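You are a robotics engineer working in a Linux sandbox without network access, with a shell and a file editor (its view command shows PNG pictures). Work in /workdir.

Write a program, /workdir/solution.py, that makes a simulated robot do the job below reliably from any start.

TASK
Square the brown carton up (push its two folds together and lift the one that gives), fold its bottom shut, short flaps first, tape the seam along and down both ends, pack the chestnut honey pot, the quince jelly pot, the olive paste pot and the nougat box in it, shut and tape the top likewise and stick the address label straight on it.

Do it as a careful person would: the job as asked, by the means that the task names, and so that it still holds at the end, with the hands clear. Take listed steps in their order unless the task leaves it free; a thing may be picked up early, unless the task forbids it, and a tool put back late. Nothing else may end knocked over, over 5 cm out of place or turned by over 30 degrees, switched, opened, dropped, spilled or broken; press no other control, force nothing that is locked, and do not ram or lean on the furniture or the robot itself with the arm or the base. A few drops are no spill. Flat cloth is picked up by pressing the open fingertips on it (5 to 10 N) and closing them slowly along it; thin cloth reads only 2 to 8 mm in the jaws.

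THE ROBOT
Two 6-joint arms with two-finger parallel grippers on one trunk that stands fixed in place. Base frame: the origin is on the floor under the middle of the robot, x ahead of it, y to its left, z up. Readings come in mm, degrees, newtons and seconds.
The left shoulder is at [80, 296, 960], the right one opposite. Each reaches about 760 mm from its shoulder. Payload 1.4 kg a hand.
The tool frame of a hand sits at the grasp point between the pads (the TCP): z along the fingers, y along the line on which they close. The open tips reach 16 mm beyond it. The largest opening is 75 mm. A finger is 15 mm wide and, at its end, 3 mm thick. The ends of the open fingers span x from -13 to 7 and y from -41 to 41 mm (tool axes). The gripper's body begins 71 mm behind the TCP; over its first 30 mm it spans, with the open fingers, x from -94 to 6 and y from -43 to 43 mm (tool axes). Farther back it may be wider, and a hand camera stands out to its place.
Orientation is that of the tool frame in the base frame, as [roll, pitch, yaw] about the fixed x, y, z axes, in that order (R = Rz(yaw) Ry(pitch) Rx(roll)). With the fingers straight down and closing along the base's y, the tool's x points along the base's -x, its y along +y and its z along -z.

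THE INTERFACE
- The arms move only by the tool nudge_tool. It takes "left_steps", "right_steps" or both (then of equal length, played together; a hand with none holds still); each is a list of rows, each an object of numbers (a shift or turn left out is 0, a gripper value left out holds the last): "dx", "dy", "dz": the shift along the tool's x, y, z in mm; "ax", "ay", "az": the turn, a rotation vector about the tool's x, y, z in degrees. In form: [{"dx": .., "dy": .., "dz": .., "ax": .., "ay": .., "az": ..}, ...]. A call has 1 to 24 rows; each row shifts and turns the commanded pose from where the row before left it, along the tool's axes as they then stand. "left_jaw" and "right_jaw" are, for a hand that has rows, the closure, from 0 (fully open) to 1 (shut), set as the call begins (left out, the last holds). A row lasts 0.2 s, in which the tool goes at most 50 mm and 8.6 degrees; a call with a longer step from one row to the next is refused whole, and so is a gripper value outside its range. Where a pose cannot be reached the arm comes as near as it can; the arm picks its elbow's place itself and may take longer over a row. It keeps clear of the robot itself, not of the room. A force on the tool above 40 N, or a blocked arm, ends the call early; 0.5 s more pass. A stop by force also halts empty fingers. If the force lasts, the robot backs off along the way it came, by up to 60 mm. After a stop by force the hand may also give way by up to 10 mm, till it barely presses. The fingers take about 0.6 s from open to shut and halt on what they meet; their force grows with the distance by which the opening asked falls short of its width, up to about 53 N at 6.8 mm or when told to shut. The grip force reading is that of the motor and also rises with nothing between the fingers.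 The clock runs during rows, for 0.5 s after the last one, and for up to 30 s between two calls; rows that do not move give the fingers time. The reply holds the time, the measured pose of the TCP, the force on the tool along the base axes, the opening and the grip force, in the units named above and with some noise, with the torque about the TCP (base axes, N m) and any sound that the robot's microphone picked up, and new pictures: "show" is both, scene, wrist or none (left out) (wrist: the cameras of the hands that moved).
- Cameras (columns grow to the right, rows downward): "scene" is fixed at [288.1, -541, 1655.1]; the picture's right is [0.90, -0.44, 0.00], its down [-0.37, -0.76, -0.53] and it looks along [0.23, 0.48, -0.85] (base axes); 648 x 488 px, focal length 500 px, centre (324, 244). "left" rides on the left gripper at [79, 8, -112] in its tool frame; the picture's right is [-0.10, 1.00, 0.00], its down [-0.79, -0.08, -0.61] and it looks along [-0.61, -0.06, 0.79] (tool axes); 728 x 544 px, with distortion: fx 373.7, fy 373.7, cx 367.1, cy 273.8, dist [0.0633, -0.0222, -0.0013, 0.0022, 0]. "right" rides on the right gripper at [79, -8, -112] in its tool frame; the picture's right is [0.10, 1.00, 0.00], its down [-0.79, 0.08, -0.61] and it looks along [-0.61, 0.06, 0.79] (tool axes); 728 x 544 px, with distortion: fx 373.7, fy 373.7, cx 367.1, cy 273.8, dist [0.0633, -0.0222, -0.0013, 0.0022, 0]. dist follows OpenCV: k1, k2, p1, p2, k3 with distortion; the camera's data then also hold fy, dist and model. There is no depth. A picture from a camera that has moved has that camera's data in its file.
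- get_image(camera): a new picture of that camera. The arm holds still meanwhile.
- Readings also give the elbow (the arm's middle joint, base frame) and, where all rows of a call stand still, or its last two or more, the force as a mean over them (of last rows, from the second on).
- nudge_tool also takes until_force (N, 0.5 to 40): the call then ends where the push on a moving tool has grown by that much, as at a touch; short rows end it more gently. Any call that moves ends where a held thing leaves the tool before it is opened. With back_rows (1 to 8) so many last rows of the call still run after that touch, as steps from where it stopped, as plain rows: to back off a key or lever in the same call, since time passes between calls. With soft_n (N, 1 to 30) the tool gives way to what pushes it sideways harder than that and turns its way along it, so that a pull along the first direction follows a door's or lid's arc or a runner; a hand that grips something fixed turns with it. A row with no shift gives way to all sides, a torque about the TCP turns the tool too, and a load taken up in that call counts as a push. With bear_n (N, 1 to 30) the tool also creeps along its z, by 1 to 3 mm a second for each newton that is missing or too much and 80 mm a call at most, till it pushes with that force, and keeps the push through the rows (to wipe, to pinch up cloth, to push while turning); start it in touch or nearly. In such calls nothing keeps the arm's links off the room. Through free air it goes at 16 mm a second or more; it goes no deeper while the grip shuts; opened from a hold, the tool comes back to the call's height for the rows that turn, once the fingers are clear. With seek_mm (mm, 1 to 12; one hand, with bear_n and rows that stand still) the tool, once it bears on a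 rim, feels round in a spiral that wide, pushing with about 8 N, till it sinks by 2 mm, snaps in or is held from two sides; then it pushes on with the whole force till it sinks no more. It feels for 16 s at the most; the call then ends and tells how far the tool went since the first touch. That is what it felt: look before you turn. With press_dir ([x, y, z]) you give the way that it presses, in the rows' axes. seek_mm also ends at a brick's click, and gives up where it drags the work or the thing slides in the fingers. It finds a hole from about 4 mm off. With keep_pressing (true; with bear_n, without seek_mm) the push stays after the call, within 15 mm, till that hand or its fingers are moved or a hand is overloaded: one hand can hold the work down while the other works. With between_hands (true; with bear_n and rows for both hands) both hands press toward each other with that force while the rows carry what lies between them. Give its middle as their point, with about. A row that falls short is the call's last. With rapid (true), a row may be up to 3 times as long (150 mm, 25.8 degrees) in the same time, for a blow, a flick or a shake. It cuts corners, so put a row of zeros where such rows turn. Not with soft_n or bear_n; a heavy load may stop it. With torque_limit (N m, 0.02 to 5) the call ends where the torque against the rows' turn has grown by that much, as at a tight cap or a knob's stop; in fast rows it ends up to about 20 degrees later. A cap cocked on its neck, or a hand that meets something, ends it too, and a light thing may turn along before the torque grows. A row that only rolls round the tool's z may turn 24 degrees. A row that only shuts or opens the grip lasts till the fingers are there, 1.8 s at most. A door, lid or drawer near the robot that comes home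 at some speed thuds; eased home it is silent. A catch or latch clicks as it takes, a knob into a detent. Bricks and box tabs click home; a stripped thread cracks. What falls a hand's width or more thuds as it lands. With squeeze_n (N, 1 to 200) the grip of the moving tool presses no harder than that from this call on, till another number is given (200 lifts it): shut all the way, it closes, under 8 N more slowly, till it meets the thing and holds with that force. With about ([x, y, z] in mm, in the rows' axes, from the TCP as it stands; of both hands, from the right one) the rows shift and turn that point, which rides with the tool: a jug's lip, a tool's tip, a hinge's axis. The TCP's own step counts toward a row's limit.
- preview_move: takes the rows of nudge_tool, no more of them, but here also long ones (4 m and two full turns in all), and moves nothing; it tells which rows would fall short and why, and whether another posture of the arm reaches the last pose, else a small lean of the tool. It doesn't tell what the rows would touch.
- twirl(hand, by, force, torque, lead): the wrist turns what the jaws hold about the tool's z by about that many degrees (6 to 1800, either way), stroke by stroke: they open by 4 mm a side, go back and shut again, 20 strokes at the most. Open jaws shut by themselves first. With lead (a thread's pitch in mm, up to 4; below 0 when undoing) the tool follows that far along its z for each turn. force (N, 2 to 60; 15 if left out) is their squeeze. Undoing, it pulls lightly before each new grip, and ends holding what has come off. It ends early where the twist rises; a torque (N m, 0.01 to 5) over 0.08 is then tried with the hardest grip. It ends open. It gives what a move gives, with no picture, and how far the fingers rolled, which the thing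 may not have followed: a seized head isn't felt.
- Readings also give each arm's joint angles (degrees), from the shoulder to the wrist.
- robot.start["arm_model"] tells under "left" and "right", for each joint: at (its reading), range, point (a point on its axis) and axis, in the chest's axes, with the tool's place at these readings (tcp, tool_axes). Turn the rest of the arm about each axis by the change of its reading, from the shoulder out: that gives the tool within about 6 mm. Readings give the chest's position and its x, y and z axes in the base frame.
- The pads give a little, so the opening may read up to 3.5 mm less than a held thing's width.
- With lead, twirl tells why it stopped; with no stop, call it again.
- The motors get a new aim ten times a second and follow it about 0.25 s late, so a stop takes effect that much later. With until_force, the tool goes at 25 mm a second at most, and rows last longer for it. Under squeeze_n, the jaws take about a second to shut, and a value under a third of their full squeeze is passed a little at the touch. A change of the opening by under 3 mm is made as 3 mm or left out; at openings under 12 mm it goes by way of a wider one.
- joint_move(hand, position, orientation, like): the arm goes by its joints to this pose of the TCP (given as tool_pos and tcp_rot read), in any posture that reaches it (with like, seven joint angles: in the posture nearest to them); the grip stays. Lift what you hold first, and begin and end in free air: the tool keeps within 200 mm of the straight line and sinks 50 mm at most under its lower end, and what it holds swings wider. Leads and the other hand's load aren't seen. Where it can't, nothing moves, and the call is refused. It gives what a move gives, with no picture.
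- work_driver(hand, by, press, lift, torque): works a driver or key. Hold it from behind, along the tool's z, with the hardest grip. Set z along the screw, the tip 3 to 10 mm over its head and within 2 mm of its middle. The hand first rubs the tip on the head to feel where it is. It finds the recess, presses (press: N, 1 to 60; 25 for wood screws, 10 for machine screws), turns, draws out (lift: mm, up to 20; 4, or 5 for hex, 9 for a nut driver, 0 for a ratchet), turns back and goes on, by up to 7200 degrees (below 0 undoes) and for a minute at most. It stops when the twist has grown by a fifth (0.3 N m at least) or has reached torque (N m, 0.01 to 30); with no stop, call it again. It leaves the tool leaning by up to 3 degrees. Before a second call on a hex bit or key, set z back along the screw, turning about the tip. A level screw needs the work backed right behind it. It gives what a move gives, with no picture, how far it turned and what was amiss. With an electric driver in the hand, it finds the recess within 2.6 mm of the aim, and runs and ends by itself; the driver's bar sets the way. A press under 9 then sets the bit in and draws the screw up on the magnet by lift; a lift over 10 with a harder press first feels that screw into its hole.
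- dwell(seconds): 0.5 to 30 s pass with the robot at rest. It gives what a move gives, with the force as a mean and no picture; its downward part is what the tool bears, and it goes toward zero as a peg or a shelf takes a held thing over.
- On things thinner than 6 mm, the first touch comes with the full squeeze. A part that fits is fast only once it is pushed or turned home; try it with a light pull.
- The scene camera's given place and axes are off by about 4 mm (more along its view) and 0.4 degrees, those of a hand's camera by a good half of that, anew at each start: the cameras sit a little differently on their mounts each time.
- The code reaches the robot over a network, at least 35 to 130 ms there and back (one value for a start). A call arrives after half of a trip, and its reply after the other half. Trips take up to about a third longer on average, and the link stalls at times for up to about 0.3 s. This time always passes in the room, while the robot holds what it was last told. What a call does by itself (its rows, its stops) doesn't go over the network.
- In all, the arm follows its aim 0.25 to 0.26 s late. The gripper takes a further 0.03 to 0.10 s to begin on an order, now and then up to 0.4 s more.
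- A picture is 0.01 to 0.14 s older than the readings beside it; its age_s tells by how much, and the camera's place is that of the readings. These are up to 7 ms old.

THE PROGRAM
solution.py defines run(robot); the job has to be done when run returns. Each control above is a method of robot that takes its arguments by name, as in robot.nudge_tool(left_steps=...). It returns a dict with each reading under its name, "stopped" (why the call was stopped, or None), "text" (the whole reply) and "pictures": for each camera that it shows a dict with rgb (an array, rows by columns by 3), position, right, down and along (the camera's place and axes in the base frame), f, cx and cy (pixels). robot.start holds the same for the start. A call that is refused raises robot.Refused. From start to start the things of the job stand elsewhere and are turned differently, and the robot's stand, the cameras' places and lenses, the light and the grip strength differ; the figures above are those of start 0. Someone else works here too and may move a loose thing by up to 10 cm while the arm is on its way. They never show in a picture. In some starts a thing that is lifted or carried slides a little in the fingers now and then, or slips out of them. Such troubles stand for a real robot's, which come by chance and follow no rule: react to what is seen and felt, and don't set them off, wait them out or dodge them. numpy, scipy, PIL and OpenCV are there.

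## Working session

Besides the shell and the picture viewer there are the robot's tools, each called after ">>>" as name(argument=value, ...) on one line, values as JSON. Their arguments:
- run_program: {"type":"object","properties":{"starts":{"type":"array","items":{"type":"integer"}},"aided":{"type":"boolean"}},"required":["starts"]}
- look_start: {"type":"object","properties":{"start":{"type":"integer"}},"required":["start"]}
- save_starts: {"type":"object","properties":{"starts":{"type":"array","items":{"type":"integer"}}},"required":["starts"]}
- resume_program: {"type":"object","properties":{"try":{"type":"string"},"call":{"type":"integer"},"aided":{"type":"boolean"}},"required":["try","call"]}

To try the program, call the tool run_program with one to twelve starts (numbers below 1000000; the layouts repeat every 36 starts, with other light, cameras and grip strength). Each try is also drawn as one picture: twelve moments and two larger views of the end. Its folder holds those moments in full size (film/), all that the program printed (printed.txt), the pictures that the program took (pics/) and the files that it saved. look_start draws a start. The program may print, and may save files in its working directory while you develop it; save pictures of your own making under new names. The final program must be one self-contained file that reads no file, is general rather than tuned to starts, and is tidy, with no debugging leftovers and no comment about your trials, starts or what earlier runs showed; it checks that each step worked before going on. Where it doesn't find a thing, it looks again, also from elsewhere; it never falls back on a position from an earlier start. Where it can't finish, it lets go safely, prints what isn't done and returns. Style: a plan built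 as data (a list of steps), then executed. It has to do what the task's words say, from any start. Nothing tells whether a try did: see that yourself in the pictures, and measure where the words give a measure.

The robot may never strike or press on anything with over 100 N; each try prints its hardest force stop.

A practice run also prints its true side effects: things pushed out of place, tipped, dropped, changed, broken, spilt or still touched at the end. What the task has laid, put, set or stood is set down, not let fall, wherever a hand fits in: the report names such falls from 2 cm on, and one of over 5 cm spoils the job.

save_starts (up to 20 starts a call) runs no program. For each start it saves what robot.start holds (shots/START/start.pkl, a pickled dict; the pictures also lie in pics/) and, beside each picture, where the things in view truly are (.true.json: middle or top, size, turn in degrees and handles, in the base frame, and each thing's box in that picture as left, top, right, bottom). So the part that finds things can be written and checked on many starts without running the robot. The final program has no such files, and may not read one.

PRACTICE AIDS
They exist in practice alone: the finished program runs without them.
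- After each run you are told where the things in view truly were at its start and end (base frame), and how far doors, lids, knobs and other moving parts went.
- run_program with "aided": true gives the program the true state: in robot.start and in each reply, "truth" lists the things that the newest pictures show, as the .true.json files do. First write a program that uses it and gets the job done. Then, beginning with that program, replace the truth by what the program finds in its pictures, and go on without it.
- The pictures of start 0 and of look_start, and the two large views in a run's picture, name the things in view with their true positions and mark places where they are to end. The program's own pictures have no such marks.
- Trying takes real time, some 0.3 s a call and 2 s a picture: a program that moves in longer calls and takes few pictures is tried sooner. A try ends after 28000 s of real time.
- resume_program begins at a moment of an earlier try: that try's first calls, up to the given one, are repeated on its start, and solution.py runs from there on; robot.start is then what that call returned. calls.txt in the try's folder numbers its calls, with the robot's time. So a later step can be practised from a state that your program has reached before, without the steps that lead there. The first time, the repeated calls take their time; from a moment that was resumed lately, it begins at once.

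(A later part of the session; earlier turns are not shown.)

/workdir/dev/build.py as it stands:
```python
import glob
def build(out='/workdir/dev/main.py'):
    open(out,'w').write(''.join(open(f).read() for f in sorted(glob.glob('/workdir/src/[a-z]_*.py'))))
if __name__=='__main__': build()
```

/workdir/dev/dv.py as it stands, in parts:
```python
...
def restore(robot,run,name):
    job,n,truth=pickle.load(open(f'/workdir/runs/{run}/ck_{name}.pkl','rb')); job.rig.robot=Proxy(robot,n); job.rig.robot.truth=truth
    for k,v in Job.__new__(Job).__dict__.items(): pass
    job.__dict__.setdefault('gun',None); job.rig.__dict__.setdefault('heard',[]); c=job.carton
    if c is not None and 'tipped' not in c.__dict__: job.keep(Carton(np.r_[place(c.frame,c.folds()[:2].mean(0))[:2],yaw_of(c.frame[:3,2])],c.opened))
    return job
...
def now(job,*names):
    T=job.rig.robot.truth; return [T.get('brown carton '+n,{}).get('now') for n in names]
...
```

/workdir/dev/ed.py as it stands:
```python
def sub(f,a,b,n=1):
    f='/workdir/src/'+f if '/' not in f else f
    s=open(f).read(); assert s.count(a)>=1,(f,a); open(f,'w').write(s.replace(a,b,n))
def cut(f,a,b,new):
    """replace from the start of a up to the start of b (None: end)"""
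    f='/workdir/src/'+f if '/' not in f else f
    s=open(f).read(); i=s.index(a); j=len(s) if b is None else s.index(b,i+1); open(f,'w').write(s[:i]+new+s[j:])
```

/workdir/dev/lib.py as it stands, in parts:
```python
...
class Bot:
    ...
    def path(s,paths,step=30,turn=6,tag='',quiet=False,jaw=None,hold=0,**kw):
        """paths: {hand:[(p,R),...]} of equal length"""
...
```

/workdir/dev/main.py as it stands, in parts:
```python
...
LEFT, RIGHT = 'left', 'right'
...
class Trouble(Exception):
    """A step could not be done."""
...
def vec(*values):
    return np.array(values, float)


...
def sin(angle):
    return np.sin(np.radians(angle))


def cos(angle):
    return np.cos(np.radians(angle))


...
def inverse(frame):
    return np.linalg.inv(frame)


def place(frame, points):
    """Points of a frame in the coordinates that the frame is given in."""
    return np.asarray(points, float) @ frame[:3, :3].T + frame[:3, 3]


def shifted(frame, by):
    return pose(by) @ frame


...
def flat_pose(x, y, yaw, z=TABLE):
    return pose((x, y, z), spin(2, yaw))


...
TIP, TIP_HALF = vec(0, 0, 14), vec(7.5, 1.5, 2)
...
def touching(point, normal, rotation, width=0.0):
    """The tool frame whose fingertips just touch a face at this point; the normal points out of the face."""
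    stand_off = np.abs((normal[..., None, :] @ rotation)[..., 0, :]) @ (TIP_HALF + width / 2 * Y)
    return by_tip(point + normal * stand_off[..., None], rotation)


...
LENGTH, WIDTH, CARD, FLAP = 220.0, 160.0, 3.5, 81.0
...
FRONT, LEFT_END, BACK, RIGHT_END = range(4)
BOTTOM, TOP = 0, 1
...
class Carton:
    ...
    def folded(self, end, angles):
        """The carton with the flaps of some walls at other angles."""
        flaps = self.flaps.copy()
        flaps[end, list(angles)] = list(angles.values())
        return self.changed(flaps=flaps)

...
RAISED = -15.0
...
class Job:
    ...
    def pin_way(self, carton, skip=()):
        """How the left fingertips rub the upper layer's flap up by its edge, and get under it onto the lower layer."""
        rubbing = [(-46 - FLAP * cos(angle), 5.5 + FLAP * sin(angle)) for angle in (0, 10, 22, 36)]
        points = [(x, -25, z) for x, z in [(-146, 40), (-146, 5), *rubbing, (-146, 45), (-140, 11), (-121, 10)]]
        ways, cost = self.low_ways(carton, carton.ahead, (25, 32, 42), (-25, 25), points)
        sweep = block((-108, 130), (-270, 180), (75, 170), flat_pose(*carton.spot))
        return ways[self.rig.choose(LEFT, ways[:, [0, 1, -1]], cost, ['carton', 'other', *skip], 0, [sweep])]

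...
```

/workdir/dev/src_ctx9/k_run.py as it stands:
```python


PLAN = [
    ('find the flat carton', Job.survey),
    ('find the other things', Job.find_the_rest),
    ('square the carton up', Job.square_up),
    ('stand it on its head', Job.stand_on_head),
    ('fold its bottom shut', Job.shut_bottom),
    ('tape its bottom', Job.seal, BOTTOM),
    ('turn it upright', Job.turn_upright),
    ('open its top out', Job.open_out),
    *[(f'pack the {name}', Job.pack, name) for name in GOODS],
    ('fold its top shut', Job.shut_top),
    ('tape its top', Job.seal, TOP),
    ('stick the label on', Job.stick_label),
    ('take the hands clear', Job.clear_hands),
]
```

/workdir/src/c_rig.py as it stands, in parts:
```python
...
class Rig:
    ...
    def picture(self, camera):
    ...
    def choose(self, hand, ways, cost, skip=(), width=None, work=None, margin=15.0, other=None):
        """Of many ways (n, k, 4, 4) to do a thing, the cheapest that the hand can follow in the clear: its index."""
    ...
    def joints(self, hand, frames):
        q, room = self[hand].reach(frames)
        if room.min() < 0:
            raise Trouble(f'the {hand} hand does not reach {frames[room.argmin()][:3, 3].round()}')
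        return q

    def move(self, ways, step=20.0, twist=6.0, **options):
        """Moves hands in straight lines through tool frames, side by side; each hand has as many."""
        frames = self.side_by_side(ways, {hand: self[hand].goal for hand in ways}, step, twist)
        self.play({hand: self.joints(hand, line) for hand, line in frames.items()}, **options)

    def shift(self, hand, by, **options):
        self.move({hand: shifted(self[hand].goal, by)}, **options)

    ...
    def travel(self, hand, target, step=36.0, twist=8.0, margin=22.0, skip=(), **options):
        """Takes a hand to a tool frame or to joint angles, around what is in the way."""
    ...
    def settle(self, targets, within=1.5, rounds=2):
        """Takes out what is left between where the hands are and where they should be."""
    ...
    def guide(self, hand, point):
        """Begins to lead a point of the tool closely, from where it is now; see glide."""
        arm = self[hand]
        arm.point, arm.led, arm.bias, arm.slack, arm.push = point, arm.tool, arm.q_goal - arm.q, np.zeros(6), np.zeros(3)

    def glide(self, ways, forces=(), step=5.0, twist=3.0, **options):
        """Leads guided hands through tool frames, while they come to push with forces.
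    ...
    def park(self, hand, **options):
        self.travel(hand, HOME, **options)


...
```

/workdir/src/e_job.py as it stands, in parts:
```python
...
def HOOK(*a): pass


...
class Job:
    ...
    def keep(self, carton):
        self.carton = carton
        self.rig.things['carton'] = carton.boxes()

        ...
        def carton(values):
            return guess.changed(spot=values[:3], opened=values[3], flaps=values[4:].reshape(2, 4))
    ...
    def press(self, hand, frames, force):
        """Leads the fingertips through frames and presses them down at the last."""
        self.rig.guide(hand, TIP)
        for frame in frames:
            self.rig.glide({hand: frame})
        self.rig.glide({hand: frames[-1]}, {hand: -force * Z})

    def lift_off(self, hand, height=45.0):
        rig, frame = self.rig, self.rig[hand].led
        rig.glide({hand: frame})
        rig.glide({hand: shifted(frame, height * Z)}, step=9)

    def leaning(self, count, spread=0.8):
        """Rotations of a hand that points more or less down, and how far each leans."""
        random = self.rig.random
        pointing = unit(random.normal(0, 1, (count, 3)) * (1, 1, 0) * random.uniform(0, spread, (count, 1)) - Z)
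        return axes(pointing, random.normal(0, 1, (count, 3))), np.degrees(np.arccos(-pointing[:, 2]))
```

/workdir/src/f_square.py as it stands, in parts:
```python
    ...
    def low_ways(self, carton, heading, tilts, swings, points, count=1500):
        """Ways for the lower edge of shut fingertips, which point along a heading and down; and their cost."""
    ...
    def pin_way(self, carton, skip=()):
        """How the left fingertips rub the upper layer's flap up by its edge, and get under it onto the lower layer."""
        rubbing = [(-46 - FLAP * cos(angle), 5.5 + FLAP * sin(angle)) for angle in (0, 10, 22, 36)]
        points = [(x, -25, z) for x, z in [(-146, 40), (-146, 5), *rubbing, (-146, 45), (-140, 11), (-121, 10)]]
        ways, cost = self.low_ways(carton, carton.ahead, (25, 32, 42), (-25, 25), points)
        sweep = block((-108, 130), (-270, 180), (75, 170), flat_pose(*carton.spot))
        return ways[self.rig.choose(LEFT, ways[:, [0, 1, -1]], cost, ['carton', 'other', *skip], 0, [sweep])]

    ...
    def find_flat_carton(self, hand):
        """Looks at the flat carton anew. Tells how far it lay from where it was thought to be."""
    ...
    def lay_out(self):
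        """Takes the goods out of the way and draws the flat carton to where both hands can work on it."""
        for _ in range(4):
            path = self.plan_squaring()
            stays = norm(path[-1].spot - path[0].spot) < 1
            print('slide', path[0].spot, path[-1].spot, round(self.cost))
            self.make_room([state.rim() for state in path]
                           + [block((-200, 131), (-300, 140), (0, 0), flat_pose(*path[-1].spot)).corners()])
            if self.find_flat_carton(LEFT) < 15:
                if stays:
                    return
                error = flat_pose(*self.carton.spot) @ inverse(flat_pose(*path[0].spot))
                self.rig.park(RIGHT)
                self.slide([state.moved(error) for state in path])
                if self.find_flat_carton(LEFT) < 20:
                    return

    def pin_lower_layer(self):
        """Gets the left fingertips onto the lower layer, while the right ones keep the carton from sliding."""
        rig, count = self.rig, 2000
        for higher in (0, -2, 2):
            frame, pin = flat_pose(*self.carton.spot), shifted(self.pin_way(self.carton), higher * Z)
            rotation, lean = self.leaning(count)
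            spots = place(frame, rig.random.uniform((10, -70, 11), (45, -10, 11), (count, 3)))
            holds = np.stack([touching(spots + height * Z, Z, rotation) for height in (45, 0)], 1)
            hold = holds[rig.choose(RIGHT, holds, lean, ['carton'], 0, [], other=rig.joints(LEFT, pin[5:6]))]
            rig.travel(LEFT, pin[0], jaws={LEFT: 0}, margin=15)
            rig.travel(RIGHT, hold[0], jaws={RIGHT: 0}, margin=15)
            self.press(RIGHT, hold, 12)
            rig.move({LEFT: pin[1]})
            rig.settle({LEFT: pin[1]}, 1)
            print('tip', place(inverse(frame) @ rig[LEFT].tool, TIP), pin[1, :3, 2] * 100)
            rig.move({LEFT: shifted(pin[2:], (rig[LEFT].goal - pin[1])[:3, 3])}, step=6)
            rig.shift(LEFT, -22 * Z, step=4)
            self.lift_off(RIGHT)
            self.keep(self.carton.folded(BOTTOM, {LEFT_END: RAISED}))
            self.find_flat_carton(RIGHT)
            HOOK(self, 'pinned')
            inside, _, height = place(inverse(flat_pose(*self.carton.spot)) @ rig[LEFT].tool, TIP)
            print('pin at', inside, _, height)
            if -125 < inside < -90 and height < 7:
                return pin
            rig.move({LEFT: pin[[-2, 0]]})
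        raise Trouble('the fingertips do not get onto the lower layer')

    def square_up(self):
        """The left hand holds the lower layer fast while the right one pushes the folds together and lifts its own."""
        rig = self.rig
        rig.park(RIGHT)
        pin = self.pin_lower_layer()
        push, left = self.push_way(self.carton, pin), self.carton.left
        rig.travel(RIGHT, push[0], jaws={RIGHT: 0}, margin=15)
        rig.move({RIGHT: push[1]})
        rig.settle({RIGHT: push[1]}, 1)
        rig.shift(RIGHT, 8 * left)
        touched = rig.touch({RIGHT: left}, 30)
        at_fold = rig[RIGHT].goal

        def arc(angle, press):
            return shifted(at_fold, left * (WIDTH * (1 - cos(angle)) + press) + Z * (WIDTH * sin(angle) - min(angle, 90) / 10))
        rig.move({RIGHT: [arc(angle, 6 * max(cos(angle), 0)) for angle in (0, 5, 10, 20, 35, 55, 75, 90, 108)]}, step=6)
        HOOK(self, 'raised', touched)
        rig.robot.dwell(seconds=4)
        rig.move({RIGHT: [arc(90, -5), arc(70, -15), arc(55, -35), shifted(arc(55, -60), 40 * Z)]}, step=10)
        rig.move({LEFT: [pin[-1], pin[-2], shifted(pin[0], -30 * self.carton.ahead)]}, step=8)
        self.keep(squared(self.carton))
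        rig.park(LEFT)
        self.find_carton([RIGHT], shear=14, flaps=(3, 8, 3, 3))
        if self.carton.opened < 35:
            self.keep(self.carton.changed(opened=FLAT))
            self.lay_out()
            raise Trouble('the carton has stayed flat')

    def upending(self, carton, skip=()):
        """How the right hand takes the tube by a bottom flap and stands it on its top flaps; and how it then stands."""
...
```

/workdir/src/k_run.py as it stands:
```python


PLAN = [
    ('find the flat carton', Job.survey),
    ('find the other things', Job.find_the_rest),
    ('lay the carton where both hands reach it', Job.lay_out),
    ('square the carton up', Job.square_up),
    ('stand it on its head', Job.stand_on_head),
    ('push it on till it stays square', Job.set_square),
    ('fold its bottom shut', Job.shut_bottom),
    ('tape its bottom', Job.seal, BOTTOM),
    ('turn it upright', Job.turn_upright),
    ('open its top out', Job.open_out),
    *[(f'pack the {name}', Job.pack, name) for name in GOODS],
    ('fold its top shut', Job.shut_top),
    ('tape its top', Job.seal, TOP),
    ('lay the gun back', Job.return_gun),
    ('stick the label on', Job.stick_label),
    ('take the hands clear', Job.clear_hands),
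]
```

>>> run_program(starts=[0,5,13,17], aided=true)

```text
start 0: the program ran to its end; ended at 427 s after 241 calls; force stops 2, the hardest at 45 N; side effects: none; picture: runs/079_start0/film.png
truly, at the start (base frame, mm): brown carton middle [441.0, -71.0, 722.0], turned -73.0 degrees; chestnut honey pot middle [611.0, 291.0, 753.0], turned 149.0 degrees; brown carton inside top [398.0, -84.0, 803.0], turned -73.0 degrees; quince jelly pot middle [414.0, 142.0, 753.0], turned -2.0 degrees; olive paste pot middle [475.0, 221.0, 753.0], turned -7.0 degrees; nougat box middle [464.0, 318.0, 755.0], turned 105.0 degrees; address label middle [606.0, 160.0, 795.0], turned -95.0 degrees; brown carton left bottom flap middle [348.0, -68.0, 728.0], turned to 0.0 degrees (shut 90.0, open 0.0); brown carton front bottom flap middle [353.0, -98.0, 722.0], turned to 0.0 degrees (shut 90.0, open 0.0); brown carton left wall middle [432.0, -42.0, 728.0], turned to 2.0 degrees (shut 90.0, open 0.0); brown carton back bottom flap middle [400.0, -251.0, 731.0], turned to 0.0 degrees (shut 90.0, open 0.0); brown carton left top flap middle [515.0, -17.0, 728.0], turned to 0.0 degrees (shut 90.0, open 0.0); brown carton front top flap middle [528.0, -45.0, 722.0], turned to 0.0 degrees (shut 90.0, open 0.0); brown carton back wall middle [487.0, -224.0, 731.0], turned to 178.0 degrees (shut 90.0, open 0.0); brown carton back top flap middle [575.0, -197.0, 731.0], turned to 0.0 degrees (shut 90.0, open 0.0); label feeder middle [632.0, 158.0, 757.0], turned -95.0 degrees
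truly, at the end (base frame, mm): chestnut honey pot middle [611.0, 291.0, 753.0], turned 149.0 degrees; brown carton inside top [472.0, -78.0, 804.0], turned -123.0 degrees; quince jelly pot middle [371.0, 485.0, 753.0], turned 40.0 degrees; olive paste pot middle [475.0, 221.0, 753.0], turned -7.0 degrees; nougat box middle [464.0, 318.0, 755.0], turned 105.0 degrees; address label middle [606.0, 160.0, 795.0], turned -95.0 degrees; brown carton right wall middle [407.0, -262.0, 725.0], turned to 2.0 degrees (shut 90.0, open 0.0); brown carton right bottom flap middle [333.0, -215.0, 725.0], turned to -0.1 degrees (shut 90.0, open 0.0); brown carton back wall middle [423.0, -237.0, 731.0], turned to 178.0 degrees (shut 90.0, open 0.0); brown carton back bottom flap middle [346.0, -187.0, 731.0], turned to 0.5 degrees (shut 90.0, open 0.0); brown carton right top flap middle [480.0, -309.0, 725.0], turned to 1.1 degrees (shut 90.0, open 0.0); brown carton back top flap middle [500.0, -286.0, 732.0], turned to -0.8 degrees (shut 90.0, open 0.0); red tape gun middle [535.0, -455.0, 749.0], turned 22.0 degrees
truly, parts that move: brown carton left bottom flap turns from 90 (shut) to 0 (open) degrees: 0 at the start, -6.4 to 0.5 on the way, -4.9 at the end; brown carton front bottom flap turns from 90 (shut) to 0 (open) degrees: 0 at the start, -0.1 to 0.1 on the way, -0 at the end; brown carton left wall turns from 90 (shut) to 0 (open) degrees: 2 at the start, 2 to 2 on the way, 2 at the end; brown carton back bottom flap turns from 90 (shut) to 0 (open) degrees: 0 at the start, 0 to 0.5 on the way, 0.5 at the end; brown carton left top flap turns from 90 (shut) to 0 (open) degrees: 0 at the start, -1 to 0 on the way, -0.9 at the end; brown carton front top flap turns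 from 90 (shut) to 0 (open) degrees: 0 at the start, 0 to 1.3 on the way, 1.1 at the end; brown carton back wall turns from 90 (shut) to 0 (open) degrees: 178 at the start, 178 to 178 on the way, 178 at the end; brown carton back top flap turns from 90 (shut) to 0 (open) degrees: 0 at the start, -0.9 to 0 on the way, -0.8 at the end
3 square the carton up: Trouble('the carton has stayed flat') @attempt/square_up 411s cpu23

start 5: the program ran to its end; ended at 467 s after 268 calls; force stops 1, the hardest at 41 N; side effects: none; picture: runs/079_start5/film.png
truly, at the start (base frame, mm): brown carton middle [368.0, -72.0, 722.0], turned -85.0 degrees; chestnut honey pot middle [424.0, 147.0, 753.0], turned -100.0 degrees; brown carton inside top [324.0, -76.0, 803.0], turned -85.0 degrees; quince jelly pot middle [435.0, 317.0, 753.0], turned -91.0 degrees; olive paste pot middle [496.0, 233.0, 753.0], turned 62.0 degrees; nougat box middle [328.0, 273.0, 755.0], turned -130.0 degrees; address label middle [591.0, 113.0, 795.0], turned -116.0 degrees; brown carton left bottom flap middle [279.0, -49.0, 728.0], turned to 0.0 degrees (shut 90.0, open 0.0); brown carton front bottom flap middle [277.0, -79.0, 722.0], turned to 0.0 degrees (shut 90.0, open 0.0); brown carton left wall middle [366.0, -42.0, 728.0], turned to 2.0 degrees (shut 90.0, open 0.0); brown carton left top flap middle [453.0, -35.0, 728.0], turned to 0.0 degrees (shut 90.0, open 0.0); brown carton back bottom flap middle [290.0, -239.0, 731.0], turned to 0.0 degrees (shut 90.0, open 0.0); brown carton front top flap middle [459.0, -65.0, 722.0], turned to 0.0 degrees (shut 90.0, open 0.0); brown carton back wall middle [381.0, -232.0, 731.0], turned to 178.0 degrees (shut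 90.0, open 0.0); brown carton right bottom flap middle [296.0, -269.0, 725.0], turned to -0.0 degrees (shut 90.0, open 0.0); brown carton right wall middle [383.0, -262.0, 725.0], turned to 2.0 degrees (shut 90.0, open 0.0)
truly, at the end (base frame, mm): chestnut honey pot middle [403.0, 431.0, 753.0], turned -40.0 degrees; brown carton inside top [521.0, -53.0, 803.0], turned -109.0 degrees; quince jelly pot middle [435.0, 317.0, 753.0], turned -91.0 degrees; olive paste pot middle [496.0, 233.0, 753.0], turned 62.0 degrees; nougat box middle [328.0, 273.0, 755.0], turned -130.0 degrees; address label middle [592.0, 113.0, 795.0], turned -115.0 degrees; red tape gun middle [481.0, -507.0, 749.0], turned 15.0 degrees; brown carton right bottom flap middle [420.0, -220.0, 725.0], turned to 0.1 degrees (shut 90.0, open 0.0); brown carton back bottom flap middle [426.0, -190.0, 732.0], turned to -1.1 degrees (shut 90.0, open 0.0); brown carton right wall middle [503.0, -248.0, 725.0], turned to 2.0 degrees (shut 90.0, open 0.0); brown carton back wall middle [513.0, -219.0, 731.0], turned to 178.0 degrees (shut 90.0, open 0.0); brown carton right top flap middle [586.0, -276.0, 725.0], turned to 1.0 degrees (shut 90.0, open 0.0)
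truly, parts that move: brown carton left bottom flap turns from 90 (shut) to 0 (open) degrees: 0 at the start, -6.8 to 0.5 on the way, -5.1 at the end; brown carton front bottom flap turns from 90 (shut) to 0 (open) degrees: 0 at the start, -0.1 to 0.8 on the way, 0.2 at the end; brown carton left wall turns from 90 (shut) to 0 (open) degrees: 2 at the start, 2 to 4.9 on the way, 2 at the end; brown carton left top flap turns from 90 (shut) to 0 (open) degrees: 0 at the start, -1.1 to 0 on the way, -1.1 at the end; brown carton back bottom flap turns from 90 (shut) to 0 (open) degrees: 0 at the start, -1.1 to 1.9 on the way, -1.1 at the end; brown carton front top flap turns from 90 (shut) to 0 (open) degrees: 0 at the start, 0 to 1.2 on the way, 1.1 at the end; brown carton back wall turns from 90 (shut) to 0 (open) degrees: 178 at the start, 175.2 to 178 on the way, 178 at the end; brown carton right bottom flap turns from 90 (shut) to 0 (open) degrees: -0 at the start, -1.3 to 0.1 on the way, 0.1 at the end
3 square the carton up: Trouble('the fingertips do not get onto the lower layer') @attempt/square_up/pin_lower_layer 448s cpu19

start 13: the program ran to its end; ended at 603 s after 359 calls; force stops 1, the hardest at 57 N; side effects: none; picture: runs/079_start13/film.png
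truly, at the start (base frame, mm): brown carton middle [400.0, -224.0, 722.0], turned -101.0 degrees; chestnut honey pot middle [366.0, -6.0, 753.0], turned -16.0 degrees; brown carton inside top [356.0, -215.0, 803.0], turned -101.0 degrees; quince jelly pot middle [385.0, 82.0, 753.0], turned 166.0 degrees; olive paste pot middle [391.0, 177.0, 753.0], turned -12.0 degrees; nougat box middle [553.0, 198.0, 755.0], turned -94.0 degrees; address label middle [573.0, 63.0, 795.0], turned -117.0 degrees; brown carton left bottom flap middle [320.0, -177.0, 728.0], turned to 0.0 degrees (shut 90.0, open 0.0); brown carton front bottom flap middle [310.0, -206.0, 722.0], turned to 0.0 degrees (shut 90.0, open 0.0); brown carton left wall middle [405.0, -194.0, 728.0], turned to 2.0 degrees (shut 90.0, open 0.0); label feeder middle [596.0, 51.0, 757.0], turned -117.0 degrees; brown carton back bottom flap middle [279.0, -363.0, 731.0], turned to 0.0 degrees (shut 90.0, open 0.0); brown carton left top flap middle [491.0, -211.0, 728.0], turned to 0.0 degrees (shut 90.0, open 0.0); brown carton front top flap middle [489.0, -241.0, 722.0], turned to 0.0 degrees (shut 90.0, open 0.0); brown carton right bottom flap middle [277.0, -393.0, 725.0], turned to -0.0 degrees (shut 90.0, open 0.0); brown carton back wall middle [369.0, -381.0, 731.0], turned to 178.0 degrees (shut 90.0, open 0.0)
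truly, at the end (base frame, mm): brown carton middle [425.0, -50.0, 851.0], turned 140.0 degrees; chestnut honey pot middle [423.0, 322.0, 753.0], turned 56.0 degrees; quince jelly pot middle [341.0, 263.0, 753.0], turned 109.0 degrees; olive paste pot middle [391.0, 177.0, 753.0], turned -12.0 degrees; nougat box middle [553.0, 198.0, 755.0], turned -94.0 degrees; address label middle [573.0, 63.0, 795.0], turned -116.0 degrees; brown carton back bottom flap middle [320.0, -176.0, 943.0], turned to -1.3 degrees (shut 90.0, open 0.0); brown carton back wall middle [320.0, -175.0, 851.0], turned to 90.0 degrees (shut 90.0, open 0.0); brown carton left bottom flap middle [446.0, -175.0, 935.0], turned to 23.5 degrees (shut 90.0, open 0.0); brown carton left wall middle [458.0, -185.0, 851.0], turned to 90.0 degrees (shut 90.0, open 0.0); brown carton back top flap middle [323.0, -172.0, 760.0], turned to 5.8 degrees (shut 90.0, open 0.0); brown carton front bottom flap middle [425.0, -51.0, 943.0], turned to 1.2 degrees (shut 90.0, open 0.0); brown carton left top flap middle [458.0, -184.0, 764.0], turned to 1.4 degrees (shut 90.0, open 0.0); red tape gun middle [454.0, -594.0, 749.0], turned 20.0 degrees
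truly, parts that move: brown carton left bottom flap turns from 90 (shut) to 0 (open) degrees: 0 at the start, -12.4 to 47 on the way, 23.5 at the end; brown carton front bottom flap turns from 90 (shut) to 0 (open) degrees: 0 at the start, -3.2 to 3 on the way, 1.2 at the end; brown carton left wall turns from 90 (shut) to 0 (open) degrees: 2 at the start, 2 to 131.1 on the way, 90 at the end; brown carton back bottom flap turns from 90 (shut) to 0 (open) degrees: 0 at the start, -2.4 to 0 on the way, -1.3 at the end; brown carton left top flap turns from 90 (shut) to 0 (open) degrees: 0 at the start, 0 to 9.5 on the way, 1.4 at the end; brown carton front top flap turns from 90 (shut) to 0 (open) degrees: 0 at the start, -1.6 to 1 on the way, 0.2 at the end; brown carton right bottom flap turns from 90 (shut) to 0 (open) degrees: -0 at the start, -0.1 to 97 on the way, 56.4 at the end; brown carton back wall turns from 90 (shut) to 0 (open) degrees: 178 at the start, 48.9 to 178 on the way, 90 at the end
6 fold its bottom shut: NoRoom('the right hand has no room at [ 405. -141.  906.]') @attempt/shut_bottom/shut/lean_flap/bend/pick/_c/choose 667s cpu35

start 17: the program ran to its end; ended at 445 s after 278 calls; force stops 2, the hardest at 45 N; side effects: none; picture: runs/079_start17/film.png
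truly, at the start (base frame, mm): brown carton middle [471.0, -125.0, 722.0], turned -85.0 degrees; chestnut honey pot middle [264.0, 69.0, 753.0], turned 90.0 degrees; brown carton inside top [427.0, -129.0, 803.0], turned -85.0 degrees; quince jelly pot middle [351.0, 48.0, 753.0], turned 109.0 degrees; olive paste pot middle [434.0, 50.0, 753.0], turned 91.0 degrees; nougat box middle [321.0, 197.0, 755.0], turned -134.0 degrees; address label middle [557.0, 117.0, 795.0], turned -120.0 degrees; brown carton left bottom flap middle [382.0, -103.0, 728.0], turned to 0.0 degrees (shut 90.0, open 0.0); brown carton front bottom flap middle [380.0, -134.0, 722.0], turned to 0.0 degrees (shut 90.0, open 0.0); brown carton left wall middle [469.0, -95.0, 728.0], turned to 2.0 degrees (shut 90.0, open 0.0); brown carton back bottom flap middle [395.0, -293.0, 731.0], turned to 0.0 degrees (shut 90.0, open 0.0); label feeder middle [579.0, 104.0, 757.0], turned -120.0 degrees; brown carton back wall middle [486.0, -284.0, 731.0], turned to 178.0 degrees (shut 90.0, open 0.0); brown carton left top flap middle [556.0, -87.0, 728.0], turned to 0.0 degrees (shut 90.0, open 0.0); brown carton front top flap middle [562.0, -117.0, 722.0], turned to 0.0 degrees (shut 90.0, open 0.0); brown carton back top flap middle [577.0, -276.0, 731.0], turned to 0.0 degrees (shut 90.0, open 0.0)
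truly, at the end (base frame, mm): chestnut honey pot middle [431.0, 373.0, 753.0], turned 69.0 degrees; brown carton inside top [532.0, -94.0, 803.0], turned -111.0 degrees; quince jelly pot middle [430.0, 236.0, 753.0], turned 172.0 degrees; olive paste pot middle [515.0, 302.0, 753.0], turned 173.0 degrees; nougat box middle [321.0, 197.0, 755.0], turned -134.0 degrees; address label middle [557.0, 117.0, 795.0], turned -120.0 degrees; red tape gun middle [411.0, -490.0, 749.0], turned 24.0 degrees; brown carton right bottom flap middle [423.0, -255.0, 725.0], turned to -0.0 degrees (shut 90.0, open 0.0); brown carton back bottom flap middle [430.0, -226.0, 731.0], turned to 0.4 degrees (shut 90.0, open 0.0); brown carton right wall middle [504.0, -287.0, 725.0], turned to 2.0 degrees (shut 90.0, open 0.0); brown carton back wall middle [516.0, -259.0, 731.0], turned to 178.0 degrees (shut 90.0, open 0.0)
truly, parts that move: brown carton left bottom flap turns from 90 (shut) to 0 (open) degrees: 0 at the start, -14.6 to 0.5 on the way, -4.5 at the end; brown carton front bottom flap turns from 90 (shut) to 0 (open) degrees: 0 at the start, -0.1 to 0.1 on the way, 0 at the end; brown carton left wall turns from 90 (shut) to 0 (open) degrees: 2 at the start, 2 to 2 on the way, 2 at the end; brown carton back bottom flap turns from 90 (shut) to 0 (open) degrees: 0 at the start, 0 to 0.5 on the way, 0.4 at the end; brown carton back wall turns from 90 (shut) to 0 (open) degrees: 178 at the start, 178 to 178 on the way, 178 at the end; brown carton left top flap turns from 90 (shut) to 0 (open) degrees: 0 at the start, -0.5 to 0.1 on the way, -0.3 at the end; brown carton front top flap turns from 90 (shut) to 0 (open) degrees: 0 at the start, 0 to 0.9 on the way, 0.3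 at the end; brown carton back top flap turns from 90 (shut) to 0 (open) degrees: 0 at the start, -0.5 to 0 on the way, -0.4 at the end
3 square the carton up: Trouble('the fingertips do not get onto the lower layer') @attempt/square_up/pin_lower_layer 436s cpu21
```

```bash
cd /workdir; for s in 0 17; do sed -n '/^== 2/,$p' runs/079_start$s/log.txt | grep -v '^       r' | head -14 | cut -c1-180; done; sed -n '/^== 2/,$p' runs/079_start13/log.txt | grep -v '^       r' | cut -c1-180 | head -48
```

```text
== 2 call 134 t223.9
>> 3 square the carton up 206s
tip [-144.1  -24.4    7.8] [ 47.3 -24.1 -84.7]
   [pinned] #152 bB0 fB-0 lB0 rB-0 lw2 bT0 fT0 lT0
       l p[372.6 -63.8 740.3] lag[-11.1   4.8 -18.5] [ 0.8  5.  -1.3] F[-6.1  3.2 15.4] w0.0 q[ 61  50 105  -5 110 -62]
pin at -107.01348852609927 -24.707521768366053 9.143689384115355
tip [-142.7  -24.5    4.1] [ 47.4 -25.  -84.4]
  STOP#164 stopped in row 2 (left hand): the force on the tool passed its limit at 44 N (the readings are from after the 
RETRY stopped in row 2 (left hand): the force on the tool passed its limit at 44 N (the readings are from after the stop); the commanded pose is now the measured one
tip [-142.6  -23.7    6.6] [ 47.6 -25.3 -84.2]
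  STOP#180 stopped in row 6 (left hand): the force on the tool passed its limit at 45 N (the readings are from after the 
RETRY stopped in row 6 (left hand): the force on the tool passed its limit at 45 N (the readings are from after the stop); the commanded pose is now the measured one
tip [-142.4  -25.1    7.5] [ 46.7 -23.8 -85.2]
   [pinned] #204 bB0 fB-0 lB-5 lw2 bT-1 fT1 lT-1
== 2 call 132 t204.5
>> 3 square the carton up 189s
tip [-143.9  -24.3    7. ] [ 48.7 -20.2 -85. ]
   [pinned] #151 bB0 fB-0 lB0 C[499,-90,722] y-111 t0 lw2 bT0 fT0 lT0
       l p[366.1 -64.6 740.5] lag[-11.4   3.1 -18. ] [ 0.4  4.9 -1.2] F[-6.7  2.3 16.1] w0.0 q[ 63  50 103   0 113 -54]
pin at -115.72287536288395 -23.082257849179896 9.224929455991694
tip [-142.3  -25.     6.2] [ 49.5 -19.  -84.8]
  STOP#163 stopped in row 4 (left hand): the force on the tool passed its limit at 45 N (the readings are from after the 
RETRY stopped in row 4 (left hand): the force on the tool passed its limit at 45 N (the readings are from after the stop); the commanded pose is now the measured one
tip [-143.9  -24.7    6. ] [ 48.9 -19.8 -84.9]
  #177 left hand out of reach, approached as far as the arm can: row 12 (row 12: the arm would meet the other arm; short by 4.0 mm and 0.0 degrees)
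   [pinned] #185 bB0 fB0 lB-4 lw2 bT-0 fT1 lT-0
       l p[384.5 -71.8 740. ] lag[-16.7   3.4 -14.9] [-0.5 -1.9 -0.3] F[-1.6  4.   1.9] w0.0 q[ 59  52  93  10 107 -55]
pin at -125.17577571278399 -29.115884464855544 7.829944500697136
== 2 call 117 t184.0
>> 3 square the carton up 170s
tip [-143.7  -24.8    7.6] [ 52.2 -14.6 -84. ]
   [pinned] #135 bB0 fB-0 lB0 rB0 C[475,-130,722] y-105 t0 lw2 bT0 fT0 lT0 rT0
       l p[ 347.7 -122.5  739.8] lag[ -6.9   1.4 -19. ] [-0.3  4.7 -0.8] F[-6.   2.  15.7] w0.0 q[ 67  60  82  15 119 -44]
pin at -119.04761462535188 -21.389982733071072 8.63820712325913
tip [-144.1  -23.9    5.8] [ 51.7 -14.  -84.5]
  STOP#147 stopped in row 6 (left hand): the force on the tool passed its limit at 57 N (the readings are from after the 
RETRY stopped in row 6 (left hand): the force on the tool passed its limit at 57 N (the readings are from after the stop); the commanded pose is now the measured one
tip [-143.8  -23.6    5.6] [ 51.4 -13.2 -84.8]
   [pinned] #171 bB0 fB-0 lB-3 rB0 C[485,-137,722] y-108 t0 lw2 bT0 fT0
       l p[ 351.4 -125.7  733.8] lag[-1.3 -2.4 -7.1] [-0.8  1.  -0.8] F[-6.9  2.8 12.8] w0.0 q[ 66  63  75  22 115 -43]
pin at -125.47360995378676 -23.881492613373585 2.000243873256231
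tip [-142.5  -26.3    6.1] [ 50.7 -16.6 -84.6]
   [pinned] #189 bB0 fB-0 lB-4 rB0 C[497,-136,722] y-107 t0 lw2 bT0 fT0 lT0
       l p[ 361.5 -131.5  732.8] lag[ -3.   -1.7 -10.8] [-0.6  2.  -1.1] F[-6.   1.7 13.4] w0.0 q[ 65  63  76  18 114 -47]
pin at -125.26493781086825 -30.471127319481802 1.2093956424698913
tip [-143.2  -24.8    8.9] [ 50.6 -15.6 -84.8]
   [pinned] #207 bB0 fB-0 lB-5 rB0 C[505,-134,722] y-106 t0 lw2 bT0 fT0 lT0
       l p[ 371.8 -129.1  733.3] lag[-1.9 -3.1 -8. ] [-1.   1.4 -1.2] F[-7.5  3.3 13.9] w0.0 q[ 64  64  72  21 114 -47]
pin at -124.25240308274171 -27.91460088246976 1.5655794178468856
   [raised] #225 bB-0 fB-1 lB-5 rB11 C[510,-131,724] y-107 t0 lw108 bT-1 fT-1 lT10 rT0
       l p[ 376.7 -126.6  733.7] lag[-6.7 -5.6 -8.3] [-1.4  2.6 -1.5] F[-4.2  1.1 11.4] w0.0 q[ 63  64  73  20 115 -48]
   #233 fit [ 514.8 -132.8  -17.1] o52 B[ 0 -7  0  2] T[ 0  1 -2 -1] q0.95/81
   [end] #234 bB-0 fB0 lB-5 rB1 C[511,-132,722] y-107 t0 lw53 bT-1 fT-1 lT1 rT0
== 3 call 234 t383.0
>> 4 stand it on its head 387s
right [18.4  9.2 20.5] [425.3 -58.2 822.3] [ 87.3  -1.5 -48.7] [ 49.1  23.5 -83.9]
   #251 fit [ 441.9 -164.4 -142.7] o64 B[ 0 -6  1  2] T[ 0  2 -1 -1] q0.92/97
   [end] #252 bB-0 fB0 lB-6 rB1 C[497,-113,851] y128 t90 lw64 bT-1 fT0 lT1 rT0
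== 4 call 252 t418.8
>> 5 push it on till it stays square 429s
right [15.5  9.2 18.7] [ 451.5 -240.4  959.1] [ 22.9  15.5 -96.1] [ 21.9  13.3 -96.7]
left [21.5 17.  11.6] [276.6 -92.1 837.9] [ 57.   12.6 -81.2] [ 57.8   8.5 -81.2]
   [past] #263 bB-0 fB0 lB-4 rB1 C[474,-56,861] y98 t94 lw131 bT-1 fT0 rT0
   #271 fit [ 439.5 -120.2 -152.8] o89 B[-1 -4 -1  1] T[0 1 1 1] q0.96/110
   [end] #272 bB-0 fB0 lB-5 rB1 C[506,-75,851] y118 t90 lw90 bT1 lT1 rT0
== 5 call 272 t461.6
>> 6 fold its bottom shut 481s
right [14.   9.2 18.6] [360.5 -34.7 959.5] [ 21.   11.8 -97.1] [ -2.9  50.1 -86.5]
   #289 fit [ 434.9 -113.3 -143.7] o85 B[-1 -5 -2 27] T[0 2 2 1] q0.96/108
right [15.1  9.2 19.1] [ 476.8 -214.6  959.3] [ 23.2  22.6 -94.6] [ 49.6 -19.8 -84.5]
   #304 fit [ 418.2 -140.3 -141.5] o83 B[-3 25 -4 28] T[0 1 3 1] q0.90/87
   [locked] #305 bB-1 fB-2 lB25 rB24 C[481,-84,858] y128 t91 lw83 bT1 lT1
right [25.8 14.4  4.8] [ 406.8 -207.6  990.8] [ 25.6  63.  -73.3] [ 30.6  18.6 -93.4]
left [22.7 10.5 15.1] [386.6 -35.7 975.5] [ -1.4 -56.4 -82.5] [ 25.3 -67.8 -69. ]
   #323 fit [ 415.  -138.4 -145.3] o88 B[-1 24 -2 95] T[0 2 1 0] q0.92/304
   [shortL] #324 bB-1 fB-1 lB24 rB95 C[477,-88,851] y125 t90 lw88 fT-0 rT0
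```

```bash
cd /workdir; cat > solution.py <<'E'
import os; os.environ['OPENBLAS_NUM_THREADS']='1'
import sys; sys.path.insert(0,'/workdir/dev')
from runner import *
def run(robot):
    job=self=restore(robot,'079_start0','2'); rig=job.rig; count=2000
    frame, pin = flat_pose(*self.carton.spot), self.pin_way(self.carton)
    rotation, lean = self.leaning(count)
    spots = place(frame, rig.random.uniform((10, -110, 11), (45, -60, 11), (count, 3)))
    holds = np.stack([touching(spots + height * Z, Z, rotation) for height in (45, 0)], 1)
    hold = holds[rig.choose(RIGHT, holds, lean, ['carton'], 0, [], 40, other=rig.joints(LEFT, pin[5:6]))]; print(rig.chosen)
    rig.travel(LEFT, pin[0], jaws={LEFT: 0}, margin=15); rig.travel(RIGHT, hold[0], jaws={RIGHT: 0}, margin=15)
    self.press(RIGHT, hold, 12)
    R=frame[:3,:3]; a=rig[LEFT]
    def r(tag,pic=False):
        if pic: rig.picture('scene'); rig.picture(LEFT)
        print(tag,'goal',place(inverse(frame)@a.goal,TIP)[::2],'tip',place(inverse(frame)@a.tool,TIP)[::2],'F',a.force@R,'FR',rig[RIGHT].force@R,now(job,'left bottom flap','left wall') if pic else '')
    p=shifted(pin[1],-2*Z); rig.move({LEFT:p}); rig.settle({LEFT:p},1); r('at')
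    try:
        rig.shift(LEFT,8*R[:,0]); r('f')
        for k in range(5): rig.shift(LEFT,2*R[:,0]); r('f')
        for k in range(9): rig.shift(LEFT,3*Z); r('u',k%2==0)
    except Stopped as e: r('stop',True)
E
```

```text
(no output)
```

>>> resume_program(try="079_start0", call=134, aided=true)

```text
start 0: the program ran to its end; ended at 255 s after 33 calls; force stops 0; side effects: pacco back is still touched; pacco left bottom is still touched; picture: runs/080_start0/film.png
truly, at the start (base frame, mm): brown carton middle [441.0, -71.0, 722.0], turned -73.0 degrees; chestnut honey pot middle [611.0, 291.0, 753.0], turned 149.0 degrees; brown carton inside top [398.0, -84.0, 803.0], turned -73.0 degrees; quince jelly pot middle [414.0, 142.0, 753.0], turned -2.0 degrees; olive paste pot middle [475.0, 221.0, 753.0], turned -7.0 degrees; nougat box middle [464.0, 318.0, 755.0], turned 105.0 degrees; address label middle [606.0, 160.0, 795.0], turned -95.0 degrees; brown carton left bottom flap middle [348.0, -68.0, 728.0], turned to 0.0 degrees (shut 90.0, open 0.0); brown carton front bottom flap middle [353.0, -98.0, 722.0], turned to 0.0 degrees (shut 90.0, open 0.0); brown carton left wall middle [432.0, -42.0, 728.0], turned to 2.0 degrees (shut 90.0, open 0.0); brown carton back bottom flap middle [400.0, -251.0, 731.0], turned to 0.0 degrees (shut 90.0, open 0.0); brown carton left top flap middle [515.0, -17.0, 728.0], turned to 0.0 degrees (shut 90.0, open 0.0); brown carton front top flap middle [528.0, -45.0, 722.0], turned to 0.0 degrees (shut 90.0, open 0.0); brown carton back wall middle [487.0, -224.0, 731.0], turned to 178.0 degrees (shut 90.0, open 0.0); brown carton back top flap middle [575.0, -197.0, 731.0], turned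 to 0.0 degrees (shut 90.0, open 0.0); label feeder middle [632.0, 158.0, 757.0], turned -95.0 degrees
truly, at the end (base frame, mm): brown carton middle [487.0, -89.0, 722.0], turned -118.0 degrees; chestnut honey pot middle [611.0, 291.0, 753.0], turned 149.0 degrees; brown carton inside top [448.0, -68.0, 804.0], turned -118.0 degrees; quince jelly pot middle [371.0, 485.0, 753.0], turned 40.0 degrees; olive paste pot middle [475.0, 221.0, 753.0], turned -7.0 degrees; nougat box middle [464.0, 318.0, 755.0], turned 105.0 degrees; address label middle [606.0, 160.0, 795.0], turned -95.0 degrees; brown carton front bottom flap middle [406.0, -46.0, 723.0], turned to -0.0 degrees (shut 90.0, open 0.0); brown carton back wall middle [412.0, -230.0, 732.0], turned to 178.0 degrees (shut 90.0, open 0.0); brown carton back top flap middle [493.0, -273.0, 731.0], turned to -0.1 degrees (shut 90.0, open 0.0); brown carton left bottom flap middle [424.0, -22.0, 737.0], turned to -10.8 degrees (shut 90.0, open 0.0); brown carton front top flap middle [568.0, -131.0, 722.0], turned to 0.6 degrees (shut 90.0, open 0.0); brown carton left top flap middle [578.0, -103.0, 728.0], turned to -0.2 degrees (shut 90.0, open 0.0); brown carton left wall middle [501.0, -62.0, 729.0], turned to 2.0 degrees (shut 90.0, open 0.0); brown carton back bottom flap middle [332.0, -188.0, 733.0], turned to 0.0 degrees (shut 90.0, open 0.0); brown carton right bottom flap middle [321.0, -216.0, 726.0], turned to -0.0 degrees (shut 90.0, open 0.0)
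truly, parts that move: brown carton left bottom flap turns from 90 (shut) to 0 (open) degrees: 0 at the start, -10.8 to 0.4 on the way, -10.8 at the end; brown carton front bottom flap turns from 90 (shut) to 0 (open) degrees: 0 at the start, 0 to 0 on the way, -0 at the end; brown carton left wall turns from 90 (shut) to 0 (open) degrees: 2 at the start, 2 to 2 on the way, 2 at the end; brown carton back bottom flap turns from 90 (shut) to 0 (open) degrees: 0 at the start, 0 to 0 on the way, 0 at the end; brown carton left top flap turns from 90 (shut) to 0 (open) degrees: 0 at the start, -0.2 to 0 on the way, -0.2 at the end; brown carton front top flap turns from 90 (shut) to 0 (open) degrees: 0 at the start, 0 to 0.6 on the way, 0.6 at the end; brown carton back wall turns from 90 (shut) to 0 (open) degrees: 178 at the start, 178 to 178 on the way, 178 at the end; brown carton back top flap turns from 90 (shut) to 0 (open) degrees: 0 at the start, -0.1 to 0 on the way, -0.1 at the end
[36.6 33.  21.1]
at goal [-139.     5.2] tip [-144.     5.1] F [-2.1  2.3  1.7] FR [ 0.6 -1.1 27.3] 
f goal [-131.     5.2] tip [-132.7    8.9] F [-2.8  1.1  1.6] FR [ 0.2 -0.6 27.9] 
f goal [-129.     5.2] tip [-130.3    7.8] F [-3.6  1.6  1.8] FR [ 1.2  0.2 26.9] 
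f goal [-127.     5.2] tip [-130.1    6.3] F [-4.2  1.2  1.6] FR [ 0.8 -0.  26.6] 
f goal [-125.     5.2] tip [-129.4    5.8] F [-5.2  0.2  1.8] FR [ 1.  -0.  28.1] 
f goal [-123.     5.2] tip [-129.1    5.6] F [-8.4  0.   4.5] FR [ 0.6  0.1 27.2] 
f goal [-121.     5.2] tip [-128.6    3.9] F [-6.9  0.2  4.4] FR [ 1.8 -0.3 26.7] 
u goal [-121.     8.2] tip [-128.1    4.5] F [-3.  -3.8  0.6] FR [ 0.8  0.5 27.4] [0.4, 2.0]
u goal [-121.    11.2] tip [-128.2    5.4] F [ 0.7 -3.6 -2.3] FR [ 1.1 -0.4 26.8] 
u goal [-121.    14.2] tip [-128.     7.4] F [ 0.9 -2.9 -3.6] FR [ 2.6 -0.6 28.3] [-1.4, 2.0]
u goal [-121.    17.2] tip [-127.8   10.4] F [ 0.4 -1.4 -3.8] FR [ 0.2  0.1 27.5] 
u goal [-121.    20.2] tip [-127.8   14. ] F [ 0.7 -0.7 -4. ] FR [ 1.9 -0.6 28.5] [-5.6, 2.0]
u goal [-121.    23.2] tip [-127.9   17.2] F [-0.3 -1.3 -4.9] FR [ 0.9  0.8 27.2] 
u goal [-121.    26.2] tip [-128.5   19.5] F [ 0.4 -0.6 -5.7] FR [ 1.4 -0.6 27. ] [-8.1, 2.0]
u goal [-121.    29.2] tip [-128.2   22.9] F [ 1.6 -1.7 -5.3] FR [ 1.4 -0.5 29.2] 
u goal [-121.    32.2] tip [-127.8   25. ] F [ 0.3 -0.5 -5.5] FR [ 1.1  0.7 28.4] [-10.8, 2.0]
```

```bash
cd /workdir; python - <<'E'
import sys; sys.path.insert(0,'dev')
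from ed import *
cut('f_square.py','        rubbing = [','        ways, cost = self.low_ways(carton, carton.ahead','''        rubbing = [(-48 - FLAP * cos(angle), 2.5 + FLAP * sin(angle)) for angle in (0, 4, 14, 28)]
        points = [(x, -25, z) for x, z in [(-152, 40), (-152, 4), (-140, 2.5), *rubbing, (-120, 14), (-120, 1)]]
''')
sub('f_square.py','ways[:, [0, 1, -1]]','ways[:, [0, 1, -2]]')
cut('f_square.py','''        rig, count = self.rig, 2000
        for higher''','    def square_up','''        rig, count = self.rig, 2000
        frame, pin = flat_pose(*self.carton.spot), self.pin_way(self.carton)
        rotation, lean = self.leaning(count)
        spots = place(frame, rig.random.uniform((-20, -110, 11), (25, -60, 11), (count, 3)))
        holds = np.stack([touching(spots + height * Z, Z, rotation) for height in (45, 0)], 1)
        hold = holds[rig.choose(RIGHT, holds, lean, ['carton'], 0, [], 35, rig.joints(LEFT, pin[6:7]))]
        rig.travel(LEFT, pin[0], jaws={LEFT: 0}, margin=15)
        rig.travel(RIGHT, hold[0], jaws={RIGHT: 0}, margin=15)
        self.press(RIGHT, hold, 10)
        rig.guide(LEFT, TIP)
        for target, ahead, up in zip(pin[1:], (0, 0, 5, 5, 5, 4, 0, 0), (0, 0, 0, 2, 4, 4, 0, -2)):
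            rig.glide({LEFT: target}, {LEFT: ahead * frame[:3, 0] + up * Z})
            print('tip', place(inverse(frame) @ rig[LEFT].tool, TIP), rig[LEFT].force @ frame[:3, :3], rig[RIGHT].force[2])
        self.lift_off(RIGHT)
        rig.glide({LEFT: pin[-1]}, {LEFT: -13 * Z})
        self.keep(self.carton.folded(BOTTOM, {LEFT_END: RAISED}))
        self.find_flat_carton(RIGHT)
        HOOK(self, 'pinned')
        inside, _, height = place(inverse(flat_pose(*self.carton.spot)) @ rig[LEFT].tool, TIP)
        print('pin at', vec(inside, _, height))
        if inside < -127 or height > 6:
            raise Trouble('the fingertips are not on the lower layer')
        return pin

''')
sub('f_square.py','''        rig.move({LEFT: [pin[-1], pin[-2], shifted(pin[0], -30 * self.carton.ahead)]}, step=8)
''','''        rig.glide({LEFT: shifted(pin[-1], 6 * Z)})
        rig.glide({LEFT: [shifted(pin[1], 5 * Z), shifted(pin[0], -25 * self.carton.ahead)]}, step=8)
''')
sub('f_square.py','''        rig.park(RIGHT)
        pin = self.pin_lower_layer()
''','''        self.lay_out()
        rig.park(RIGHT)
        pin = self.pin_lower_layer()
''')
sub('f_square.py','''            self.lay_out()
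            raise''','''            raise''')
sub('k_run.py',"    ('lay the carton where both hands reach it', Job.lay_out),\n","")
E
python dev/build.py; sed -n '/shortL/,$p' runs/079_start13/log.txt | cut -c1-250 | head -20
```

```text
   [shortL] #324 bB-1 fB-1 lB24 rB95 C[477,-88,851] y125 t90 lw88 fT-0 rT0
right [47.  13.7  6.2] [ 410.4 -209.1  984.3] [ 45.9  63.6 -62.1] [ 33.  21. -92.]
   [shorts] #332 bB-1 fB-1 lB24 rB92 C[474,-85,851] y125 t90 lw88 bT1 lT1 rT0
left [14.1  7.3 25.9] [430.4 -15.1 963. ] [ 54.3 -79.3 -27.5] [ 69.9 -68.6 -20.4]
  STOP#350 stopped in row 3 (left hand): the held thing left the tool; the commanded pose is now the measured one
   #350 fit [ 415.  -138.4 -145.3] o88 B[42 86 -2 86] T[0 2 1 0] q0.92/304
RETRY stopped in row 3 (left hand): the held thing left the tool; the commanded pose is now the measured one
 WHY right reach 148 of 4000 per pt [ 222  374  420  865  906  923  971 1007 1018 1062]
  clear per pt [ 0  0  0  0  0  0  0 24 25 94]
  gaps [-22.8 -24.4 -24.4 -22.1 -24.1 -10.2 -11.1  -9.7  -8.1  -2.1] z [32.7 94.4 -4.3] [ 51.4  65.4 -55.5] [(-24, 'work', 5, 'pt', 2, 'ball', 22), (-24, 'work', 6, 'pt', 1, 'ball', 24), (-18, 'work', 2, 'pt', 1, 'ball', 24)]
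RETRY the right hand has no room at [ 396. -128.  905.]
 WHY right reach 146 of 4000 per pt [ 229  380  448  869  889  925  969 1001 1015 1054]
  clear per pt [ 0  0  0  0  0  0  0 25 27 85]
  gaps [-24.3 -25.6 -23.  -26.1 -23.1  -9.1  -7.5  -1.2  -0.8   8.2] z [14.1 98.9 -5.3] [ 36.8  63.7 -67.8] [(-26, 'work', 6, 'pt', 3, 'ball', 8), (-23, 'work', 5, 'pt', 2, 'ball', 22), (-18, 'work', 2, 'pt', 1, 'ball', 24)]
RETRY the right hand has no room at [ 405. -141.  906.]
6 fold its bottom shut: NoRoom('the right hand has no room at [ 405. -141.  906.]') @attempt/shut_bottom/shut/lean_flap/bend/pick/_c/choose
   [fail] #359 bB-1 fB1 lB24 rB56 C[425,-50,851] y140 t90 lw90 bT6 lT1 rT-1
```

```bash
cd /workdir; ls runs/079_start13/pics | grep png | tail -9 | tr '\n' ' '; sed -n '324,334p' runs/079_start13/calls.txt | cut -c1-200; cat > dev/mont.py <<'E'
import sys,cv2,numpy as np
# mont.py out cols scale files(:x0,y0,x1,y1)
out,cols,sc=sys.argv[1],int(sys.argv[2]),float(sys.argv[3]); ims=[]
for a in sys.argv[4:]:
    f,_,c=a.partition(':'); im=cv2.imread(f)
    if c: x0,y0,x1,y1=map(int,c.split(',')); im=im[y0:y1,x0:x1]
    ims.append(cv2.resize(im,(int(648*sc),int(488*sc)),interpolation=cv2.INTER_AREA))
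ims+=[ims[0]*0]*(-len(ims)%min(cols,len(ims))); cv2.imwrite(out,np.vstack([np.hstack(ims[i:i+cols]) for i in range(0,len(ims),cols)]))
E
python dev/mont.py /tmp/m.png 3 .65 $(ls runs/079_start13/pics/*.png | tail -6 | head -3)
```

```text
355_right.png 357_right.png 359_right.png 360_scene.png 368_scene.png 386_scene.png 394_scene.png 395_left.png 396_right.png 324 547.0 s get_image
325 550.4 s nudge_tool
326 551.1 s nudge_tool
327 551.9 s nudge_tool
328 556.9 s nudge_tool
329 557.6 s nudge_tool
330 558.4 s nudge_tool
331 559.4 s nudge_tool
332 559.4 s get_image
333 564.7 s nudge_tool
334 565.5 s nudge_tool
```

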